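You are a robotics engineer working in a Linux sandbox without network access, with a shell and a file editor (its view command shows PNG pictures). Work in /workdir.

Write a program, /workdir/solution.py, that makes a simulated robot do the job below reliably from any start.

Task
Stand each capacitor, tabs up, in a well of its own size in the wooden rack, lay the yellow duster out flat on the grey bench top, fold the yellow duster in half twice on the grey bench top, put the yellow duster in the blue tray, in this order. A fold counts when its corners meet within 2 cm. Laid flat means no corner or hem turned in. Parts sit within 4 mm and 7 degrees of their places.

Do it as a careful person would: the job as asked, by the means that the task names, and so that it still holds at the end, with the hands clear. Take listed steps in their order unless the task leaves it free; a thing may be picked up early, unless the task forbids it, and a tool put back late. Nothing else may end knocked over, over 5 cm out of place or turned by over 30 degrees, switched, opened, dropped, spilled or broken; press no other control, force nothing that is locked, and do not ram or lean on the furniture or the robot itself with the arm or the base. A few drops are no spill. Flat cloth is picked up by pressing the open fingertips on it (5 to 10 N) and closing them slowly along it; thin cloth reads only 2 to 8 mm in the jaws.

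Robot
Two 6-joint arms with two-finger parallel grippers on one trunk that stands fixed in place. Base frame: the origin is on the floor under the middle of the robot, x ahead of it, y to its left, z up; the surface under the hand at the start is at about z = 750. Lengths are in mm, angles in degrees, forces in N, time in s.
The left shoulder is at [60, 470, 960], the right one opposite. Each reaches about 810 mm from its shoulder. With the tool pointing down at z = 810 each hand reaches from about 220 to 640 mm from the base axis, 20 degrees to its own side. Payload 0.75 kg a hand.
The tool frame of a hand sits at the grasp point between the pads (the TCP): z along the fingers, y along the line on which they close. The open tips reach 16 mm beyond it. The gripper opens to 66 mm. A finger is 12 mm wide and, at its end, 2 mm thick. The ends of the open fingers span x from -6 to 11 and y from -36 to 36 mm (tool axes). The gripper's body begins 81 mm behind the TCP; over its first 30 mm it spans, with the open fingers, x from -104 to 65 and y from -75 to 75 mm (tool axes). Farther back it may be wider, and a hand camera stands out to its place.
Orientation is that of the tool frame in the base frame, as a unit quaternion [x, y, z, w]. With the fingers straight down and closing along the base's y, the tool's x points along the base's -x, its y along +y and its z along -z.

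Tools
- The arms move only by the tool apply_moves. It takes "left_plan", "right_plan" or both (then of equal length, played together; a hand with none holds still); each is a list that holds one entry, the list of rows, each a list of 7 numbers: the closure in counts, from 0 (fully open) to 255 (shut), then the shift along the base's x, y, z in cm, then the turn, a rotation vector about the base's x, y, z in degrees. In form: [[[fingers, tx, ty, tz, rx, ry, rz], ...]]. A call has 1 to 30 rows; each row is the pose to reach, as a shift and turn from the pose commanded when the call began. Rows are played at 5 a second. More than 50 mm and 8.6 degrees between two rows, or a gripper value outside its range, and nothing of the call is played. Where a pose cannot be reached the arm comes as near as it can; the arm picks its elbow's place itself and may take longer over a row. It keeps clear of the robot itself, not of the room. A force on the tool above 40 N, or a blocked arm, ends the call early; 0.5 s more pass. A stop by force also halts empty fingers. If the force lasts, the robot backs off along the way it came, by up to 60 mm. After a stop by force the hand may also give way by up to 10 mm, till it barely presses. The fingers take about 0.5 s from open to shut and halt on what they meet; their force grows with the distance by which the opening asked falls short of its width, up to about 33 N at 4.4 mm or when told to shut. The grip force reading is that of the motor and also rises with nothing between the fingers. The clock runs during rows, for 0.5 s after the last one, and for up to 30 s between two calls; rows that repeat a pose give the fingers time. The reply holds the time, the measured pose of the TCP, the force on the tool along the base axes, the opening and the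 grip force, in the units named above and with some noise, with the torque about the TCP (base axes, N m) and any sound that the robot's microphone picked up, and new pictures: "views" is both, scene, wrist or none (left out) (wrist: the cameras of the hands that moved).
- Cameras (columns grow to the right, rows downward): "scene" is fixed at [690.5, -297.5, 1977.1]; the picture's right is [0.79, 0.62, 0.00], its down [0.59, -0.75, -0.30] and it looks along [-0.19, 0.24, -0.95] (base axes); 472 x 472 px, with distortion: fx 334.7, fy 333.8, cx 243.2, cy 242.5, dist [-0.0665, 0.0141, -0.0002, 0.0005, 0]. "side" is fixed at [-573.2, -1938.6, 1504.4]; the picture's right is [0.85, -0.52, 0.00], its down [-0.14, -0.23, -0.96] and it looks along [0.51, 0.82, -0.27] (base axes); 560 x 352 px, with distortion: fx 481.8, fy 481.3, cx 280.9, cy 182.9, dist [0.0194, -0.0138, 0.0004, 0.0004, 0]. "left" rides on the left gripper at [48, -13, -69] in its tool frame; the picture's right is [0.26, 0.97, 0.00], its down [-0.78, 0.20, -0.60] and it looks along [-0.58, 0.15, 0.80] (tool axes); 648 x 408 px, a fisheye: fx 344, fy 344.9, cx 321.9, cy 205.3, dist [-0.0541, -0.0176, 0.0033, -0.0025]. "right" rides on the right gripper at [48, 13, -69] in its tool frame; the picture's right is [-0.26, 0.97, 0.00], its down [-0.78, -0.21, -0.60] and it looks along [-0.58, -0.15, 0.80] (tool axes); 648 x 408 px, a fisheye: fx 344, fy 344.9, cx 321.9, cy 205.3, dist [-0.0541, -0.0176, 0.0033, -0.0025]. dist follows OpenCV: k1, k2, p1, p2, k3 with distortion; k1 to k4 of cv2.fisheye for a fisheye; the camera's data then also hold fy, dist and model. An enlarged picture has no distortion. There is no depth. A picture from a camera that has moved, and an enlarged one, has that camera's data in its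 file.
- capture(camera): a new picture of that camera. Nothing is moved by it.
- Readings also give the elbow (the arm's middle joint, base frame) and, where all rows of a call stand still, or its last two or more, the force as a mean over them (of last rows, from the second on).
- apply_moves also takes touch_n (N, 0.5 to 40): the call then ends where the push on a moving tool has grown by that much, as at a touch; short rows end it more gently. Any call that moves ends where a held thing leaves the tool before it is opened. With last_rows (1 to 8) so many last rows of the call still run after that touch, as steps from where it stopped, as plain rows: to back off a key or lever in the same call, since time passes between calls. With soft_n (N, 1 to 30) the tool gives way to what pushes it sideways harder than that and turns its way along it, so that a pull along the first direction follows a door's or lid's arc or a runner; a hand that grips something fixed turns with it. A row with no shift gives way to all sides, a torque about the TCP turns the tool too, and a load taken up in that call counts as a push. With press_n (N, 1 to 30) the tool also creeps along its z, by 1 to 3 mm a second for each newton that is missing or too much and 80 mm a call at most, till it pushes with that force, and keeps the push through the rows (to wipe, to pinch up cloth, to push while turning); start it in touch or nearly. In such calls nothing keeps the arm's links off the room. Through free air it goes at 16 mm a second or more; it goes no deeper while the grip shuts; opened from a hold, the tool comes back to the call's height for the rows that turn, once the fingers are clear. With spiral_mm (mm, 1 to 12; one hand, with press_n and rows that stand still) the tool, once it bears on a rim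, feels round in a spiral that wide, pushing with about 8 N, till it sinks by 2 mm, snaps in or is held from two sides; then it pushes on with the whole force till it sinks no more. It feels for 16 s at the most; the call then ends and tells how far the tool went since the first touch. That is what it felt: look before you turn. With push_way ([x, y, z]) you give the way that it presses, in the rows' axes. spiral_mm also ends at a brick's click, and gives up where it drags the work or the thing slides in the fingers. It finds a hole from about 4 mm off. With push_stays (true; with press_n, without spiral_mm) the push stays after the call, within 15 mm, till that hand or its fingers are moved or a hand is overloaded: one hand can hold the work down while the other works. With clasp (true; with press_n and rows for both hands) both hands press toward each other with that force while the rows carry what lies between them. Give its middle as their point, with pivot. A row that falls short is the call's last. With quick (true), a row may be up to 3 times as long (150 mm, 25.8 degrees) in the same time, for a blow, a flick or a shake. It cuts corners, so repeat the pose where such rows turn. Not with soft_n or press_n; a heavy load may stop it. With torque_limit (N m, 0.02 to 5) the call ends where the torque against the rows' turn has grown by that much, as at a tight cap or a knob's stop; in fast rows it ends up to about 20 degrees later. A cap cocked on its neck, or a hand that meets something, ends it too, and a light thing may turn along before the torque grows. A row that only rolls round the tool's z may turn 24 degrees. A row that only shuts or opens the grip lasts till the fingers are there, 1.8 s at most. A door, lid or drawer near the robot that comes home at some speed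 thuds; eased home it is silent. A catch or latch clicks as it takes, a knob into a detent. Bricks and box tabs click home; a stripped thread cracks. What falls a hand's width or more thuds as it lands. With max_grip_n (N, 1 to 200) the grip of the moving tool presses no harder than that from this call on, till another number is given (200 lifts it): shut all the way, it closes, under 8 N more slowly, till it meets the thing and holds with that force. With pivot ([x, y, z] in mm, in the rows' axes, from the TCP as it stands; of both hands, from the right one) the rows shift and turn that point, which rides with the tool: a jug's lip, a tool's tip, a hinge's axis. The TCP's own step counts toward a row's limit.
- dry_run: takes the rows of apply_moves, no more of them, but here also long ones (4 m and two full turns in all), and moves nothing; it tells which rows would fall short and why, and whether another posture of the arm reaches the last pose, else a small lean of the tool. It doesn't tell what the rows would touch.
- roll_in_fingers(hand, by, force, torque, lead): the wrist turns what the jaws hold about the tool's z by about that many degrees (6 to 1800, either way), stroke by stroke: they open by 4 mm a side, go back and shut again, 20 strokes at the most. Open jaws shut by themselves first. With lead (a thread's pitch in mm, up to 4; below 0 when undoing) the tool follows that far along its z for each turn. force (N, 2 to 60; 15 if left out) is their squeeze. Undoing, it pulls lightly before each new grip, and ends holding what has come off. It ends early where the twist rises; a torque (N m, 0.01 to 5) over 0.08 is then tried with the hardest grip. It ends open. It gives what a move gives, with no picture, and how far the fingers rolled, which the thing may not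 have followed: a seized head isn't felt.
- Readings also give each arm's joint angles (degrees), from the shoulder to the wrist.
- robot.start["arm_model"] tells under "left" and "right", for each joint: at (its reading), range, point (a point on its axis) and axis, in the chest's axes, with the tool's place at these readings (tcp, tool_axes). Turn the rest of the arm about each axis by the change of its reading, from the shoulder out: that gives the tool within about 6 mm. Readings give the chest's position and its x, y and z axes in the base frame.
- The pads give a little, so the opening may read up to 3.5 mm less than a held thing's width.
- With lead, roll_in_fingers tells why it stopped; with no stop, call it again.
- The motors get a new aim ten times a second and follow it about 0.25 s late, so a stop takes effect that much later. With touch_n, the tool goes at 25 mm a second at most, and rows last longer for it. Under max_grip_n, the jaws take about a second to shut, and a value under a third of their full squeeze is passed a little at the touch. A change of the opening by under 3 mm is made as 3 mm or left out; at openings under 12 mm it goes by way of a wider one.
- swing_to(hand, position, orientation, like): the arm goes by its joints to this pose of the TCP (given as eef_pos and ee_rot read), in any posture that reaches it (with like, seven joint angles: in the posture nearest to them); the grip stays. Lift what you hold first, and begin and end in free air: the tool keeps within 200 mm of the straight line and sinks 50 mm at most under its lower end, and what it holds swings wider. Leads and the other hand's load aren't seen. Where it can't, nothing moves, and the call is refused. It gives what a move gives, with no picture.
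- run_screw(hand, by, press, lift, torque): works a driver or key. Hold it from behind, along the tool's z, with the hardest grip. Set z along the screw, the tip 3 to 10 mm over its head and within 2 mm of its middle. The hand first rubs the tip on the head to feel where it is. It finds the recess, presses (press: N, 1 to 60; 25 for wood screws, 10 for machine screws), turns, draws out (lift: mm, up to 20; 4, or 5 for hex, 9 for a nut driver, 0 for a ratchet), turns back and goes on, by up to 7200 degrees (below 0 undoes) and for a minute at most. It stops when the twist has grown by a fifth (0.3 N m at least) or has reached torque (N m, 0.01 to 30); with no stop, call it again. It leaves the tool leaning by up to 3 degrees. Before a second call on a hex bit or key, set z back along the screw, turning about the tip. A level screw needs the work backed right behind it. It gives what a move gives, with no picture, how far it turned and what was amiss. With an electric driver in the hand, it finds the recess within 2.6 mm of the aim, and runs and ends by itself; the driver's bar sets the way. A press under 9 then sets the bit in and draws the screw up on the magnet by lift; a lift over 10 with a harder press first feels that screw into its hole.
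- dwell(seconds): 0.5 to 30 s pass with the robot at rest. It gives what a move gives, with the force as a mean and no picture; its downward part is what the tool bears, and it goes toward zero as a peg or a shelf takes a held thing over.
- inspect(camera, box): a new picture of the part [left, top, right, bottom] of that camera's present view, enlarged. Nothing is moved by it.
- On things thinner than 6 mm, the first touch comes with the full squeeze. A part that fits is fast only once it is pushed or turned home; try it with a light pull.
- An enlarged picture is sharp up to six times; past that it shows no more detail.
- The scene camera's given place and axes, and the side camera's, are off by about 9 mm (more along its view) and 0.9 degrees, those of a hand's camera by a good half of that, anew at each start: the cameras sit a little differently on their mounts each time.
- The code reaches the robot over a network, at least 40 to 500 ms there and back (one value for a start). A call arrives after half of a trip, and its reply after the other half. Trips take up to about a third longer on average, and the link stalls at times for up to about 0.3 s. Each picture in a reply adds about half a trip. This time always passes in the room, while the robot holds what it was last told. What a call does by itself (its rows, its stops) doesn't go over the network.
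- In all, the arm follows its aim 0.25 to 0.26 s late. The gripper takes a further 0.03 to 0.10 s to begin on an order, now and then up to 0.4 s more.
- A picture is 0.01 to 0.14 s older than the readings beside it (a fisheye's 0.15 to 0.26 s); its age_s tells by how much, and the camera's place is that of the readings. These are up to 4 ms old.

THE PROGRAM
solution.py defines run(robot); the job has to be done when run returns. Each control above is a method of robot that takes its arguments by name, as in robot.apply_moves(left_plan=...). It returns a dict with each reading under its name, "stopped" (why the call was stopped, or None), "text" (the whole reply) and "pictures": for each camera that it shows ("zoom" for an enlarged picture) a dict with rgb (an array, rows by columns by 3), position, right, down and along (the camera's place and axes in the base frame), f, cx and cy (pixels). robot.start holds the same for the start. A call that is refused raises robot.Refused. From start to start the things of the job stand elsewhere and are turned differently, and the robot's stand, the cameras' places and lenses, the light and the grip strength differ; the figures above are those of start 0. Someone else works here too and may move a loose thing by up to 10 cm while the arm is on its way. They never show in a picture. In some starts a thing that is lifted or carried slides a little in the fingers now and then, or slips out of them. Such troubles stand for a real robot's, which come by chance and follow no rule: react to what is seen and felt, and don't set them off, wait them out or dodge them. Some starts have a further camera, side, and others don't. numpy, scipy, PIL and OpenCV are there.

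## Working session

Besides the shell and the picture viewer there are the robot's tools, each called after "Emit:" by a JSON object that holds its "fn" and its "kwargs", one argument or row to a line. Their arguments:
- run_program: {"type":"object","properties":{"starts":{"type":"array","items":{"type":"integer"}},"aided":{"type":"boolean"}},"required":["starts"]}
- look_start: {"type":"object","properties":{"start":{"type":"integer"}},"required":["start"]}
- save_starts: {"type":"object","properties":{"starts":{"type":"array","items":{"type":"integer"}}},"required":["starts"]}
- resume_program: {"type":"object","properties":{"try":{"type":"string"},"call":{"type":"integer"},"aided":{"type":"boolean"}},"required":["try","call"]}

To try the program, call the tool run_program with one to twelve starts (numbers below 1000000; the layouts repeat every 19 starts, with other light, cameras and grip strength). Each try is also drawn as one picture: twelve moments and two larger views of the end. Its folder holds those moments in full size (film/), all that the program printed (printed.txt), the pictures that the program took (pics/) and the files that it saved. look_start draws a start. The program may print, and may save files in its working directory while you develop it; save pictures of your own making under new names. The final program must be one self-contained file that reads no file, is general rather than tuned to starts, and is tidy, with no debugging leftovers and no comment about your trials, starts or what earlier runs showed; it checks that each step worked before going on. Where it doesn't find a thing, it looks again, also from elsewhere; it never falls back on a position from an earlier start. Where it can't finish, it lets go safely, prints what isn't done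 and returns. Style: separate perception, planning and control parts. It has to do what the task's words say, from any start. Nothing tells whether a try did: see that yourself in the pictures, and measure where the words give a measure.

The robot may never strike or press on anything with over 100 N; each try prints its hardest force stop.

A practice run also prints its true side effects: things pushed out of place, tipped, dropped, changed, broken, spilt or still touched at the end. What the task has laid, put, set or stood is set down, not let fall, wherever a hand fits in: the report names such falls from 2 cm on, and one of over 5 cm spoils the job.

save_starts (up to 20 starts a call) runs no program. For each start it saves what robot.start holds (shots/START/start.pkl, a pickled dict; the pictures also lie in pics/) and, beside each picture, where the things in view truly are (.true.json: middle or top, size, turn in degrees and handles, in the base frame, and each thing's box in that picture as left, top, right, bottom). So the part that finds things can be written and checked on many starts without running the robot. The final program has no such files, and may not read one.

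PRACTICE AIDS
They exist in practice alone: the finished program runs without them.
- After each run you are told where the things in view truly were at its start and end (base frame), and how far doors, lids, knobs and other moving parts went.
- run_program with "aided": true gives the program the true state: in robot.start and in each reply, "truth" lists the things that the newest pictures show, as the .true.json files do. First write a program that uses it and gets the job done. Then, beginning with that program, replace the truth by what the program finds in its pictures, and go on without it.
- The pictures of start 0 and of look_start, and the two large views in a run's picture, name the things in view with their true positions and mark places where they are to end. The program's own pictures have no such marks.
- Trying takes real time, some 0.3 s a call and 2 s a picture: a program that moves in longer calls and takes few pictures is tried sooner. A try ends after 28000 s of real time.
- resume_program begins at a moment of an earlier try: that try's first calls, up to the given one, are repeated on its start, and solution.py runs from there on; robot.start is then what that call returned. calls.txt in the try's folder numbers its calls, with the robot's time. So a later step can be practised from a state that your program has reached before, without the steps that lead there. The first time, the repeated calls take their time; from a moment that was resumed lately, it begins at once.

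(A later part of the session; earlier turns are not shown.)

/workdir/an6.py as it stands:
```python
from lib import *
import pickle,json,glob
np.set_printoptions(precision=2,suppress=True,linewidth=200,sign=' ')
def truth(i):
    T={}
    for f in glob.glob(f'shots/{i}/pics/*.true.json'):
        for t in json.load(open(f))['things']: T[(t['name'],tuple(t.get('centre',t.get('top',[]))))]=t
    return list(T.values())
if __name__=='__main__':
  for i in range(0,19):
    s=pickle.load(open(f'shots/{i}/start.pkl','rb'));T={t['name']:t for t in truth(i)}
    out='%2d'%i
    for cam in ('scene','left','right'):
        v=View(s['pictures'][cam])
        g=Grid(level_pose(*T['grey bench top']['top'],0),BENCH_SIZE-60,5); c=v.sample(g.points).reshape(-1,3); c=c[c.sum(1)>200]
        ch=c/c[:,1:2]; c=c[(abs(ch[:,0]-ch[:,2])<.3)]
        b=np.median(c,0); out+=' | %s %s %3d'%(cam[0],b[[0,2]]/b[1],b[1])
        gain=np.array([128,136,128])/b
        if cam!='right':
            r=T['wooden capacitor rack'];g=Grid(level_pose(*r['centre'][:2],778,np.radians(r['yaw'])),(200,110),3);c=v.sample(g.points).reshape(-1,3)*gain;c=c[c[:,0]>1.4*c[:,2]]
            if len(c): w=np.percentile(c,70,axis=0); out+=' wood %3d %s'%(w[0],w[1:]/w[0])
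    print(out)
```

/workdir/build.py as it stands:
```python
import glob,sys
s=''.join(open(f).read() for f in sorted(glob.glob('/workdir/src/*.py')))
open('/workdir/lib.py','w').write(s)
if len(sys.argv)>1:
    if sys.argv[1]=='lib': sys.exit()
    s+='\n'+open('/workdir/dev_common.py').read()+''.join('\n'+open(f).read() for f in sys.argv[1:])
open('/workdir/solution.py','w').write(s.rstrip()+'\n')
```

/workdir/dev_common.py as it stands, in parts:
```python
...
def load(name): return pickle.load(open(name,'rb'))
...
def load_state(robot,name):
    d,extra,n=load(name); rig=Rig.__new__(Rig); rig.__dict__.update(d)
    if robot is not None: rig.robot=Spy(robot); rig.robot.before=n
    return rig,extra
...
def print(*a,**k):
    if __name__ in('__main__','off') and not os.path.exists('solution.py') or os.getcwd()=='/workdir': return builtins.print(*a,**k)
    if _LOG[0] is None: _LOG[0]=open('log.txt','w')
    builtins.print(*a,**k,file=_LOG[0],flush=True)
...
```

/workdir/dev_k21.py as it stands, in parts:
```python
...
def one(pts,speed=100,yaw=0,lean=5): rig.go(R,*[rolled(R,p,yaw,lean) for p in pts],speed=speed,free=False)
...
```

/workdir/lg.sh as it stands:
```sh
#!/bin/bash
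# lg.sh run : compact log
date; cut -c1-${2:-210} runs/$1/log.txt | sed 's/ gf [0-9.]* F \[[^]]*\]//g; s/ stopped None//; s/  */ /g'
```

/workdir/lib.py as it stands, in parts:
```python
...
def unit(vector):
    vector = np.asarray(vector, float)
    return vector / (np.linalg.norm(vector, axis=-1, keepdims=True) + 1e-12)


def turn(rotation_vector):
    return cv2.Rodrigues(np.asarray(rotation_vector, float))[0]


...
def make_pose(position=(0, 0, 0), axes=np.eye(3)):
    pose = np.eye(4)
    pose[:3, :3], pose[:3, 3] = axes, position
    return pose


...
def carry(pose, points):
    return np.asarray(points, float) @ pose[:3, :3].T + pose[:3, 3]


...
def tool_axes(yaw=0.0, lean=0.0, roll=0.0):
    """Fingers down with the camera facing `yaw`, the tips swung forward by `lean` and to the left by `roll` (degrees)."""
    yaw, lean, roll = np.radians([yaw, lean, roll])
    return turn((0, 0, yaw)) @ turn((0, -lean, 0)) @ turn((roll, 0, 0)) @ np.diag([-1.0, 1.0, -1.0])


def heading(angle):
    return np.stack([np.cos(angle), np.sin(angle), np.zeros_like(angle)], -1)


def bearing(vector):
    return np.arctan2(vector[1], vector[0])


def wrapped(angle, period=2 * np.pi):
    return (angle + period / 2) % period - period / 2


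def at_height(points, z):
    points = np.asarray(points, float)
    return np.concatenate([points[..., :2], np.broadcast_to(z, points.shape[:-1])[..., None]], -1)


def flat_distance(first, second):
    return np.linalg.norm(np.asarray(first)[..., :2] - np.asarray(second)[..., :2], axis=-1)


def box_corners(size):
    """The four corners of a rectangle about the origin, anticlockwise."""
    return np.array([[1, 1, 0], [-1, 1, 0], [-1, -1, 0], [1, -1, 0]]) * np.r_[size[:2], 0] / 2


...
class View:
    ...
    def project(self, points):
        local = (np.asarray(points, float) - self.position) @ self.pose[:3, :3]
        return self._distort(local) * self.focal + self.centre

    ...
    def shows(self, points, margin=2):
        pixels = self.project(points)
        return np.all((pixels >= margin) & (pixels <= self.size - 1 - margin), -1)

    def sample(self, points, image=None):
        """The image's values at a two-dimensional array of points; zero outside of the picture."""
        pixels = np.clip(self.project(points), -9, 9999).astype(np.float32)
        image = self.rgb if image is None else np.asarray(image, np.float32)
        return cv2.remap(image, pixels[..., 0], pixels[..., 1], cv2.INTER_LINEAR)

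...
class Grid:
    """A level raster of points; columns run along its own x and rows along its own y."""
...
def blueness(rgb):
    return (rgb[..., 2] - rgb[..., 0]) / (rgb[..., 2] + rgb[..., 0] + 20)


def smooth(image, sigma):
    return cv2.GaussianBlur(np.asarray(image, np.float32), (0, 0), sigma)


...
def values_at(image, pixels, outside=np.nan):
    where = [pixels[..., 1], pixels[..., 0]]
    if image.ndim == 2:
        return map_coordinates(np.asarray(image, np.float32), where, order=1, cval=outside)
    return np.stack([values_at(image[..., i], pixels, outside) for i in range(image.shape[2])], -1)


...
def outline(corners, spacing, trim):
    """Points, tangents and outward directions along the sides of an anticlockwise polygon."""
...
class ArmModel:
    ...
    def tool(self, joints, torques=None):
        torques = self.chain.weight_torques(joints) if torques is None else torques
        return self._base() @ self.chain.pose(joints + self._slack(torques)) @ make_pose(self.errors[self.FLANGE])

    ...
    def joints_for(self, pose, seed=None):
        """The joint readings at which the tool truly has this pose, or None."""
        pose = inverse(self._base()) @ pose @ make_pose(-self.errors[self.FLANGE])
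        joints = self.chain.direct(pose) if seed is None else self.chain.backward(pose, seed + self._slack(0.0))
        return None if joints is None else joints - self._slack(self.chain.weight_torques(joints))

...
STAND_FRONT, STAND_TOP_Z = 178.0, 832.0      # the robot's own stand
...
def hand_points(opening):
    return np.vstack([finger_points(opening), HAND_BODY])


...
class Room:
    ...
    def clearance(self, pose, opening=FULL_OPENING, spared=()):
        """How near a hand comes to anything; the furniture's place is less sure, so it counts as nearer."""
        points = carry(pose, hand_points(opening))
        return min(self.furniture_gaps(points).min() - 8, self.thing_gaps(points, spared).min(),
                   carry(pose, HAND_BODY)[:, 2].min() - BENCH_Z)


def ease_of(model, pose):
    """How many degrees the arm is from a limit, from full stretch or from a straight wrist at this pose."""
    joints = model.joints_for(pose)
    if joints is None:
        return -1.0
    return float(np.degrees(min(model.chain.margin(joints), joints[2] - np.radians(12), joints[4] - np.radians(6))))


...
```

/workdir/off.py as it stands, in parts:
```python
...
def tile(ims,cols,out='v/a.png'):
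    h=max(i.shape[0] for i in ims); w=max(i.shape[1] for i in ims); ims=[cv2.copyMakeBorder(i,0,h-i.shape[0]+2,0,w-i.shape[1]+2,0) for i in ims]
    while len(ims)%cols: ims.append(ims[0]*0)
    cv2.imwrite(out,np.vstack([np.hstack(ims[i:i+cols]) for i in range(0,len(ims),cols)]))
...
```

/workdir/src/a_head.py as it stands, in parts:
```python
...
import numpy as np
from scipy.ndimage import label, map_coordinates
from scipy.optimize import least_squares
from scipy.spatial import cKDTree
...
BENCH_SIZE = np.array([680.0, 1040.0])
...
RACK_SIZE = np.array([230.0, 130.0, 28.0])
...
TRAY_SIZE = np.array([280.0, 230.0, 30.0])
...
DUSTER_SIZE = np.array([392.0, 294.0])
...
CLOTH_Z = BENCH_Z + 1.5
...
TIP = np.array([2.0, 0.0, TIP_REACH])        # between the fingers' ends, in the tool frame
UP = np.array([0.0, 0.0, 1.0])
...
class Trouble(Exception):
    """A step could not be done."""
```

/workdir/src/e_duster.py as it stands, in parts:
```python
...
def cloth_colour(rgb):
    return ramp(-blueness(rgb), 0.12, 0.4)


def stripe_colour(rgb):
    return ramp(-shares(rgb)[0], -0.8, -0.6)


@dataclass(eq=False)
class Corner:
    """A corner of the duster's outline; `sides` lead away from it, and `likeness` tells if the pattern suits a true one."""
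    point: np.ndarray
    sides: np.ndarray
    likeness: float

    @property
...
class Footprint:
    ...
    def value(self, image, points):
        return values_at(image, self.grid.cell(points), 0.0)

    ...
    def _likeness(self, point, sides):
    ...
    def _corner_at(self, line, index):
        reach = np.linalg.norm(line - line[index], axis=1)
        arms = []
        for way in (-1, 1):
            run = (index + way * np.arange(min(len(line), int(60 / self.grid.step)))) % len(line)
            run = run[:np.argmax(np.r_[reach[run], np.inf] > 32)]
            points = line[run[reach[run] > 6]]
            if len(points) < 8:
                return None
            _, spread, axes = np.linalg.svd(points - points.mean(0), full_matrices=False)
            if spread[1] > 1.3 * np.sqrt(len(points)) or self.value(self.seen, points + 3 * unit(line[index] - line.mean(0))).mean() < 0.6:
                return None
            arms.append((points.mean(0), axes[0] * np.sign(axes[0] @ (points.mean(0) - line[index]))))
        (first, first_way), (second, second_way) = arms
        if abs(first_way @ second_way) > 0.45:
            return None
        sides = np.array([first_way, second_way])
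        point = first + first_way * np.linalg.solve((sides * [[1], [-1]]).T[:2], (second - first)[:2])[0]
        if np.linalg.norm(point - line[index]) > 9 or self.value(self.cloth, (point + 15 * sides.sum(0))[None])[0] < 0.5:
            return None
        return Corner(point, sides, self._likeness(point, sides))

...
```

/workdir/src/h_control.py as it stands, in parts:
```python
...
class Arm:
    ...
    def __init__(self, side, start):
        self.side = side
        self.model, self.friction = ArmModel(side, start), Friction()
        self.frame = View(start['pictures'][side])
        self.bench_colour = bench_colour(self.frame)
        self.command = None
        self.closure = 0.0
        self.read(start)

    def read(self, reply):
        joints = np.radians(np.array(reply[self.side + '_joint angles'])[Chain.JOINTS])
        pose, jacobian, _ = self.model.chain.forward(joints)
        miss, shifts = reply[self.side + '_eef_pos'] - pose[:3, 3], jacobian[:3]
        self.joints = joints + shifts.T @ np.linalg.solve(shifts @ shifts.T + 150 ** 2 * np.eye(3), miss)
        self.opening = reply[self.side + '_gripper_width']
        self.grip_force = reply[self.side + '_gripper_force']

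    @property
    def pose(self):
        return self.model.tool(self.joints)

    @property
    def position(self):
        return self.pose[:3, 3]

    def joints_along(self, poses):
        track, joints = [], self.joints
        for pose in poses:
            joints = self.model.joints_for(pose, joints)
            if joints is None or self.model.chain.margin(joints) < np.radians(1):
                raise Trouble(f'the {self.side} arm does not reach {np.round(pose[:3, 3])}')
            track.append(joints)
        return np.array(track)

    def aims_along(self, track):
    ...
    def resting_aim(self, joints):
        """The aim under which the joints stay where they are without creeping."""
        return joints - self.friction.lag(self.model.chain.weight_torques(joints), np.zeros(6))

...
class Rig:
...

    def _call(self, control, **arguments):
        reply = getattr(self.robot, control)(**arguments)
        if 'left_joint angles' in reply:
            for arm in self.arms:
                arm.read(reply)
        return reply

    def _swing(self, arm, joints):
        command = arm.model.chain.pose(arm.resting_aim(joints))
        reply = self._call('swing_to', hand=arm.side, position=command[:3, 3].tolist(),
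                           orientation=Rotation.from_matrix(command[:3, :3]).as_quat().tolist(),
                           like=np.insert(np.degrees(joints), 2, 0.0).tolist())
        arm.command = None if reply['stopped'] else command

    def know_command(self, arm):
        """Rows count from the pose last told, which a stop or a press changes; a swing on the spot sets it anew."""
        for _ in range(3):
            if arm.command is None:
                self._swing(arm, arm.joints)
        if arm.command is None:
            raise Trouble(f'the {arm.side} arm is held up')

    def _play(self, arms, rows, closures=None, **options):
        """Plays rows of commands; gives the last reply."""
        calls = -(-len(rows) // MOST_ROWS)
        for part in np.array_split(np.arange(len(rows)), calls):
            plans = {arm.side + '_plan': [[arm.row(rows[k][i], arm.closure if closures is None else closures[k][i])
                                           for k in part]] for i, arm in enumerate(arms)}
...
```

```bash
cd /workdir && python3 - <<'E'
p='src/a_head.py'; s=open(p).read()
s=s.replace("from scipy.ndimage import label, map_coordinates\n","from scipy import ndimage\n")
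open(p,'w').write(s)
import glob
for f in glob.glob('src/*.py'):
    s=open(f).read()
    if 'map_coordinates(' in s: open(f,'w').write(s.replace(' map_coordinates(',' ndimage.map_coordinates('))
p='src/e_duster.py'; s=open(p).read()
s=s.replace('''@dataclass(eq=False)
class Corner:
    """A corner of the duster's outline; `sides` lead away from it, and `likeness` tells if the pattern suits a true one."""
    point: np.ndarray
    sides: np.ndarray
    likeness: float
''','''def cloth_pattern(rgb):
    return np.stack([cloth_colour(rgb), cloth_colour(rgb) * stripe_colour(rgb)], -1)


@dataclass(eq=False)
class Corner:
    """A corner of the duster's outline."""
    point: np.ndarray
    sides: np.ndarray                        # the two directions that lead away from it
    likeness: float                          # of the pattern to that at a true corner
    blunt: float                             # how much of its tip is missing
''')
s=s.replace('''        if np.linalg.norm(point - line[index]) > 9 or self.value(self.cloth, (point + 15 * sides.sum(0))[None])[0] < 0.5:
            return None
        return Corner(point, sides, self._likeness(point, sides))''','''        blunt = flat_distance(line, point).min()
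        if blunt > 9 or self.value(self.cloth, (point + 15 * sides.sum(0))[None])[0] < 0.5:
            return None
        return Corner(point, sides, self._likeness(point, sides), blunt)''')
s=s.rstrip()+'''

    def rectangle(self, size, tolerance):
        """Four points round the outline, if that is a whole rectangle of this size, its long side first; else None."""
        corners = [corner.point for corner in self.corners() if corner.blunt < 0.55 * tolerance]
        for points in itertools.combinations(corners, 4):
            points = np.array(sorted(points, key=lambda point: bearing(point - np.mean(points, 0))))
            points = np.roll(points, int(flat_distance(points[0], points[1]) < flat_distance(points[1], points[2])), 0)
            lengths = flat_distance(points, np.roll(points, -1, 0))
            sides = outline(points, 4, 0)[0]
            if (np.abs(lengths - np.tile(size, 2)).max() < tolerance
                    and cKDTree(np.vstack(self.outlines)).query(sides)[0].max() < tolerance):
                return points
        return None

    def drift(self, view, hidden, point):
        """By how much a close view shows the duster shifted near `point`; None if it shows something else there."""
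        near, wide = (Grid(make_pose(at_height(point, self.grid.pose[2, 3])), (size, size), 1.0) for size in (110, 140))
        shown = (view.sample(near.points, ~hidden) > 0.99).astype(np.float32)
        known = smooth(cloth_pattern(self.value(self.rgb, wide.points)), 1.2)
        seen = smooth(cloth_pattern(view.sample(near.points, smooth(view.rgb, 1.0))), 1.2)
        costs = cv2.matchTemplate(known, seen, cv2.TM_SQDIFF, mask=shown) / max(shown.sum(), 1.0)
        cost, _, cell, _ = cv2.minMaxLoc(costs)
        shift = np.r_[wide.half - near.half - cell, 0.0]
        return shift if cost < 0.07 and np.abs(shift).max() < 14 else None


def lowest_tip(pictures, holder):
    """The lowest point of the duster that hangs from `holder`, as far as the pictures agree; None if they show none."""
    masks = [(view, hidden, cv2.dilate((blueness(smooth(view.rgb, 0.8)) < -0.33).astype(np.uint8), np.ones((3, 3))) > 0)
             for view, hidden in pictures]
    tip = holder - 370 * UP
    for reach, step in (((150, 150, 170), 6.0), ((40, 40, 24), 1.5)):
        points = tip + np.stack(np.meshgrid(*(np.arange(-half, half + 1, step) for half in reach)), -1)
        votes = np.zeros(points.shape[:-1])
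        for view, hidden, cloth in masks:
            columns, rows = np.moveaxis(np.clip(np.round(view.project(points)), 0, view.size - 1).astype(int), -1, 0)
            votes += (view.shows(points) & ~hidden[rows, columns]) * np.where(cloth[rows, columns], 1, -len(masks))
        parts, count = ndimage.label(votes >= 2, np.ones((3, 3, 3)))
        if count == 0:
            return None
        solid = points[parts == 1 + np.bincount(parts.ravel())[1:].argmax()]
        lowest = solid[solid[:, 2] < solid[:, 2].min() + 4]
        tip = lowest[flat_distance(lowest, np.median(lowest, 0)).argmin()]
    return tip
'''
open(p,'w').write(s)

p='src/h_control.py'; s=open(p).read()
s=s.replace('''        self.command = None
        self.closure = 0.0
''','''        self.command, self.guessed = None, False
        self.closure = 0.0
''')
s=s.replace('''        for _ in range(3):
            if arm.command is None:
                self._swing(arm, arm.joints)
        if arm.command is None:
            raise Trouble(f'the {arm.side} arm is held up')
''','''        for _ in range(3):
            if arm.command is None or arm.guessed:
                try:
                    self._swing(arm, arm.joints)
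                except self.robot.Refused:        # too near to the other hand: a guess has to do till they are apart
                    if arm.command is None:
                        arm.command, arm.guessed = arm.model.chain.pose(arm.resting_aim(arm.joints)), True
                    return
        if arm.command is None:
            raise Trouble(f'the {arm.side} arm is held up')
''')
s=s.replace('''        arm.command = None if reply['stopped'] else command
''','''        arm.command, arm.guessed = None if reply['stopped'] else command, False
''')
s=s.replace('''    def joints_along(self, poses):''','''    @property
    def tip(self):
        return carry(self.pose, TIP)

    @property
    def sign(self):
        """The way along y to this arm's own side."""
        return 1 if self.side == 'left' else -1

    def joints_along(self, poses):''')
s=s.replace('''    def _call(self, control, **arguments):''','''    def other(self, arm):
        return self.right if arm is self.left else self.left

    def _call(self, control, **arguments):''')
open(p,'w').write(s)
E
cat > src/gb_duster_plans.py <<'E'


# ======================================================================================================
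# Planning: handling the duster
# ======================================================================================================

PLEAT_OPENING, PLEAT_TAIL, PLEAT_DEPTH = 44.0, 10.0, 13.0   # of a pinch at a corner: its width, and its distance from the edges
HOVER = 45.0


def tip_pose(point, axes):
    return make_pose(np.asarray(point, float) - axes @ TIP, axes)


def degrees_of(vector):
    return float(np.degrees(bearing(vector)))


def hands_gap(first, second, opening=20.0):
    """How near two hands come to each other."""
    points = hand_points(opening)
    return cKDTree(carry(first, points)).query(carry(second, points))[0].min()


def within_reach(model, point, axes):
    """The pose with the fingertips at `point` that is tilted outward from these axes as little as the arm needs, or None."""
    outward = unit(at_height(point - model.chain.shoulder, 0.0))
    for tilt in np.radians(np.arange(0, 76, 3)):
        pose = tip_pose(point, turn(tilt * np.cross(outward, UP)) @ axes)
        if ease_of(model, pose) > 8:
            return pose
    return None


def carrying_pose(room, arm, point, yaw, lean, roll=0.0):
    """A pose with the fingertips at `point` or, if something is in the way there, above it."""
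    for rise in np.arange(0.0, 160.0, 8.0):
        pose = within_reach(arm.model, point + rise * UP, tool_axes(yaw, lean, roll))
        if pose is not None and room.clearance(pose, 10.0) > 5:
            return pose
    raise Trouble(f'the {arm.side} hand does not get to {np.round(point)}')


def finely(stops, spacing=45.0):
    """Rows of numbers that begin with a point, with more put in so that the points are `spacing` apart at most."""
    stops = np.array(stops, float)
    rows = [stops[:1]]
    for first, second in zip(stops, stops[1:]):
        rows.append(np.linspace(first, second, int(np.linalg.norm((second - first)[..., :3], axis=-1).max() / spacing) + 2)[1:])
    return np.concatenate(rows)


def single_route(room, arm, stops):
    """Poses through stops of x, y, z of the fingertips, yaw and lean."""
    return [carrying_pose(room, arm, stop[:3], *stop[3:]) for stop in finely(stops)]


def pair_routes(room, arms, stops):
    """Routes for two hands through stops that each hold x, y, z, yaw and lean for both; the hands lean apart as needed."""
    routes = {arm: [] for arm in arms}
    for stop in finely(stops):
        across = np.cross(UP, unit(at_height(stop[1, :3] - stop[0, :3], 0.0)))
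        for spread in np.radians(np.arange(0, 41, 4)):
            poses = [carrying_pose(room, arm, each[:3], *each[3:]) for arm, each in zip(arms, stop)]
            poses = [within_reach(arm.model, carry(pose, TIP), turn(way * spread * across) @ pose[:3, :3])
                     for arm, pose, way in zip(arms, poses, (-1, 1))]
            if all(pose is not None for pose in poses) and hands_gap(*poses) > 16:
                break
        else:
            raise Trouble('the hands would meet')
        for arm, pose in zip(arms, poses):
            routes[arm].append(pose)
    return routes


def abreast(x, y, z, width, toe, lean, yaw=0.0):
    """A stop for the left and the right hand, `width` apart across `yaw`, each turned toward the other by `toe`."""
    left = width / 2 * heading(np.radians(yaw + 90))
    return [np.r_[(x, y, z) + way * left, yaw - way * toe, lean] for way in (1, -1)]


def joint_route(arm, start, end, count=10):
    """Poses from one to the other, along which the joints turn evenly."""
    joints = [arm.model.joints_for(pose) for pose in (start, end)]
    if joints[0] is None or joints[1] is None:
        raise Trouble(f'the {arm.side} arm does not reach {np.round(end[:3, 3])}')
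    return [arm.model.tool(each) for each in np.linspace(*joints, count + 1)[1:]]


@dataclass(eq=False)
class Touch:
    """How a hand comes down on the duster; its fingers close across `yaw`, and it slides by `slide` while it presses."""
    arm: object
    point: np.ndarray
    yaw: float
    lean: float = 0.0
    opening: float = PLEAT_OPENING
    slide: np.ndarray = field(default_factory=lambda: np.zeros(3))

    def pose(self, height=0.0, share=0.0):
        axes = tool_axes(self.yaw, self.lean)
        lower_edge = TIP + (5 * np.clip(self.lean / 10, -1, 1), 0, 0)
        return make_pose(at_height(self.point + share * self.slide, CLOTH_Z + height) - axes @ lower_edge, axes)

    def hover(self):
        pose = self.pose(HOVER)
        return within_reach(self.arm.model, carry(pose, TIP), pose[:3, :3])

    def possible(self, room):
        poses = [self.pose(), self.pose(15, 1)]
        return (all(ease_of(self.arm.model, pose) > 6 and room.clearance(pose, self.opening) > 3 for pose in poses)
                and self.hover() is not None and room.clearance(self.hover(), self.opening) > 3)


def leaned(room, touch, least=-40.0):
    """The touch with the lean nearest to its own at which it is possible, or None."""
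    for lean in sorted(np.arange(least, 45.0, 3.0), key=lambda lean: abs(lean - touch.lean)):
        if replace(touch, lean=lean).possible(room):
            return replace(touch, lean=lean)
    return None


def corner_touch(arm, point, along, inward, facing, lean, toe=0.0):
    """A pinch at the corner `point` that closes `along` one edge, with the hand facing that way across it."""
    middle = point + along * (PLEAT_TAIL + PLEAT_OPENING / 2) + inward * PLEAT_DEPTH
    return Touch(arm, middle, degrees_of(facing) - arm.sign * toe, lean)


def square_to(along, toward):
    """The level direction at right angles to `along` that points to the side of `toward`."""
    across = np.cross(UP, along)
    return across * np.sign(across @ toward)


def outward_touch(room, arms, corner, side):
    """A pinch at a corner that closes along one of its sides and faces out over it, by the hand of that end; or None."""
    along = corner.sides[side]
    inward = square_to(along, corner.inward)
    arm = arms[0] if np.cross(along, inward)[2] < 0 else arms[1]
    return leaned(room, corner_touch(arm, corner.point, along, inward, -inward, 20.0), least=-10.0)


def any_touch(room, arms, point, opening, yaws=()):
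    """A pinch at a point by whichever hand gets there best, with one of these yaws if any are given; or None."""
    touches = []
    for arm in arms:
        natural = degrees_of(point - arm.model.chain.shoulder)
        for yaw in yaws or natural + np.array([0, 40, -40, 90, -90]):
            touch = leaned(room, Touch(arm, point, yaw, 5.0, opening))
            if touch is not None:
                touches.append((abs(touch.lean) + 0.15 * abs(np.degrees(wrapped(np.radians(yaw - natural)))), touch))
    return min(touches, key=lambda each: each[0], default=(0, None))[1]


def lane(room):
    """The near end and the middle line of the strip between the tray and the rack on which the duster is handled."""
    right = carry(room.tray, box_corners(TRAY_SIZE))[:, 1].max()
    left = carry(room.rack, box_corners(RACK_SIZE))[:, 1].min()
    near = max(room.bench[0, 3] - BENCH_SIZE[0] / 2, STAND_FRONT + 58)
    return near, min(right + DUSTER_SIZE[1] / 2 + 12, (right + left) / 2)


def hanging_pose(room, arm):
    """Where a hand holds the duster high enough for the other one to take its lowest corner."""
    near, middle = lane(room)
    return tip_pose((near + 135, middle + 25 * (arm.sign - 0.6), 1380.0), tool_axes(-70 * arm.sign, 85))


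def level_hand(arm, position, lean=88.0):
    """A hand that points across the bench from its own side."""
    return make_pose(position, tool_axes(-95 * arm.sign, lean))
E
python3 build.py lib && cat > an39.py <<'E'
from off import *
rig,E=load_state(None,'runs/012_start13/racked.pkl'); L,R=rig.arms
for a in rig.arms: a.guessed=False
rooms=load('rooms.pkl')
import time
for s,room in rooms.items():
    t=time.time(); near,mid=lane(room); out=[]
    for h in (L,R):
        o=rig.other(h); hp=hanging_pose(room,h); out.append(round(ease_of(h.model,hp)))
        tip=carry(hp,TIP)-(0,0,465)
        ps=[level_hand(o,tip+(dx,o.sign*210,25),82) for dx in(-70,110)]+[level_hand(o,tip+(dx,dy+o.sign*b,18)) for dx in(-80,80) for dy in (-80,80) for b in (0,90)]
        out.append((round(min(ease_of(o.model,p) for p in ps)),round(min(room.clearance(p) for p in ps))))
    x=near-260
    try:
        r=pair_routes(room,(L,R),[abreast(a+x,mid,z,186,12,l) for a,z,l in((272,1150,70),(282,1118,70),(312,1080,70),(440,945,60),(565,805,42),(597,768,36),(606,760,35))])
        out.append([carry(r[a][-1],TIP).round().tolist() for a in(L,R)]); out.append([round(room.clearance(r[L][-1],44)),round(hands_gap(r[L][-1],r[R][-1]))])
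    except Trouble as e: out.append(e)
    print(s,near,mid,out,round(time.time()-t,1))
E
python3 an39.py
```

```text
0 260.0 24.0 [39, (7, 87), 38, (9, 24), [[606.0, 117.0, 760.0], [606.0, -69.0, 760.0]], [27, 47]] 0.2
1 260.0 24.0 [39, (7, 87), 38, (9, 23), [[606.0, 117.0, 760.0], [606.0, -69.0, 760.0]], [7, 47]] 0.2
2 236.0 24.0 [37, (12, 80), 35, (13, 44), [[582.0, 117.0, 760.0], [582.0, -69.0, 760.0]], [30, 47]] 0.2
3 260.0 24.0 [39, (7, 87), 38, (9, 40), [[606.0, 117.0, 760.0], [606.0, -69.0, 760.0]], [30, 47]] 0.2
4 260.0 24.0 [39, (7, 87), 38, (9, 54), [[606.0, 117.0, 760.0], [606.0, -69.0, 760.0]], [30, 47]] 0.2
5 260.0 24.0 [39, (7, 87), 38, (9, 64), [[606.0, 117.0, 768.0], [606.0, -69.0, 760.0]], [6, 48]] 0.2
6 260.0 24.0 [39, (7, 87), 38, (9, 41), [[606.0, 117.0, 760.0], [606.0, -69.0, 760.0]], [30, 47]] 0.2
7 260.0 24.0 [39, (7, 87), 38, (9, 40), [[606.0, 117.0, 760.0], [606.0, -69.0, 760.0]], [30, 47]] 0.2
8 236.0 24.0 [37, (12, 80), 35, (13, 37), [[582.0, 117.0, 760.0], [582.0, -69.0, 760.0]], [23, 47]] 0.2
9 260.0 24.0 [39, (7, 87), 38, (9, 60), [[606.0, 117.0, 760.0], [606.0, -69.0, 760.0]], [30, 47]] 0.2
10 236.0 24.0 [37, (12, 80), 35, (13, 43), [[582.0, 117.0, 760.0], [582.0, -69.0, 760.0]], [30, 47]] 0.2
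11 236.0 24.0 [37, (12, 80), 35, (13, 50), [[582.0, 117.0, 760.0], [582.0, -69.0, 760.0]], [30, 47]] 0.2
12 260.0 24.0 [39, (7, 87), 38, (9, 25), [[606.0, 117.0, 760.0], [606.0, -69.0, 760.0]], [30, 47]] 0.2
13 260.0 24.0 [39, (7, 87), 38, (9, 72), [[606.0, 117.0, 760.0], [606.0, -69.0, 760.0]], [30, 47]] 0.2
14 260.0 24.0 [39, (7, 87), 38, (9, 41), [[606.0, 117.0, 760.0], [606.0, -69.0, 760.0]], [11, 47]] 0.2
15 260.0 24.0 [39, (7, 87), 38, (9, 43), [[606.0, 117.0, 760.0], [606.0, -69.0, 760.0]], [30, 47]] 0.2
16 236.0 24.0 [37, (12, 80), 35, (13, 25), [[582.0, 117.0, 760.0], [582.0, -69.0, 760.0]], [30, 47]] 0.2
17 236.0 24.0 [37, (12, 80), 35, (13, 45), [[582.0, 117.0, 760.0], [582.0, -69.0, 760.0]], [22, 47]] 0.2
18 236.0 24.0 [37, (12, 80), 35, (13, 54), [[582.0, 117.0, 760.0], [582.0, -69.0, 760.0]], [30, 47]] 0.2
```

```bash
cd /workdir && ./lg.sh 053_start13 200 | head -32
```

```text
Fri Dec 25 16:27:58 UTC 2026
 stretched t 605.1 l op 39.4 tip [ 625.7 144.5 755. ] r op 39.2 tip [ 628.2 -100.7 753.7]
 moved [array([-2.1, 11.2, -0.5]), array([ -1.6, -10.8, -0.2])]
 stretched t 615.6 l op 38.9 tip [ 301.7 122.9 752.8] r op 39.4 tip [301.2 -85.1 751.7]
 moved [array([-42.8, -2.2, -0.1]), array([-44.2, -1.5, -0.2])]
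[[ 614. -127. 751.]
 [ 611. 160. 751.]
 [ 230. 167. 733.]
 [ 229. -123. 730.]]
 pressed t 624.0 l op 43.7 tip [ 600.5 126.3 756.1] r op 44.3 tip [602.6 -93.8 754.3]
 closed t 631.1 l op 3.5 tip [ 602.5 109.7 756.2] r op 2.7 tip [603.8 -79.3 754.2]
 lifted t 635.5 l op 2.7 tip [ 603. 103.4 767.2] r op 2.4 tip [603.1 -72.5 765. ]
w 175.87092512896677
 hang t 640.2 l op 2.7 tip [ 272.6 111.8 1149.6] r op 2.4 tip [ 270.9 -68.7 1148.4]
[[ 289. -71. 1136.]
 [ 287. 127. 1141.]
 [ 250. 158. 780.]
 [ 255. -131. 784.]]
stroke call 389 t 643.8 corners [[608, -70, 1016], [604, 126, 1020], [419, 169, 751], [411, -122, 760]] open 0.47 top 1045.0 L [ 589. 111. 1028.] 2.7 R [ 589. -68. 1028.] 2.4
[[ 291. -73. 1138.]
 [ 287. 126. 1139.]
 [ 262. 152. 777.]
 [ 260. -136. 787.]]
STATE hang call 391 t 647.3 real 82
 down t 652.9 l op 2.7 tip [ 606.2 111. 759.5] r op 2.4 tip [605.1 -66.9 761.9]
down call 393 t 652.9 corners [[616, -81, 751], [615, 128, 751], [239, 181, 750], [227, -114, 750]] open 0.93 top 775.0 L [ 606. 111. 759.] 2.7 R [605. -67. 762.] 2.4
 pressed t 656.0 l op 2.7 tip [ 607.3 109.4 756.3] r op 2.4 tip [603.8 -65.7 754.5]
 opened t 658.2 l op 43.5 tip [ 608.7 130.7 756.3] r op 43.2 tip [605.6 -87.8 754.2]
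[[ 621. -127. 751.]
 [ 624. 167. 753.]
 [ 242. 181. 751.]
 [ 228. -113. 750.]]
```

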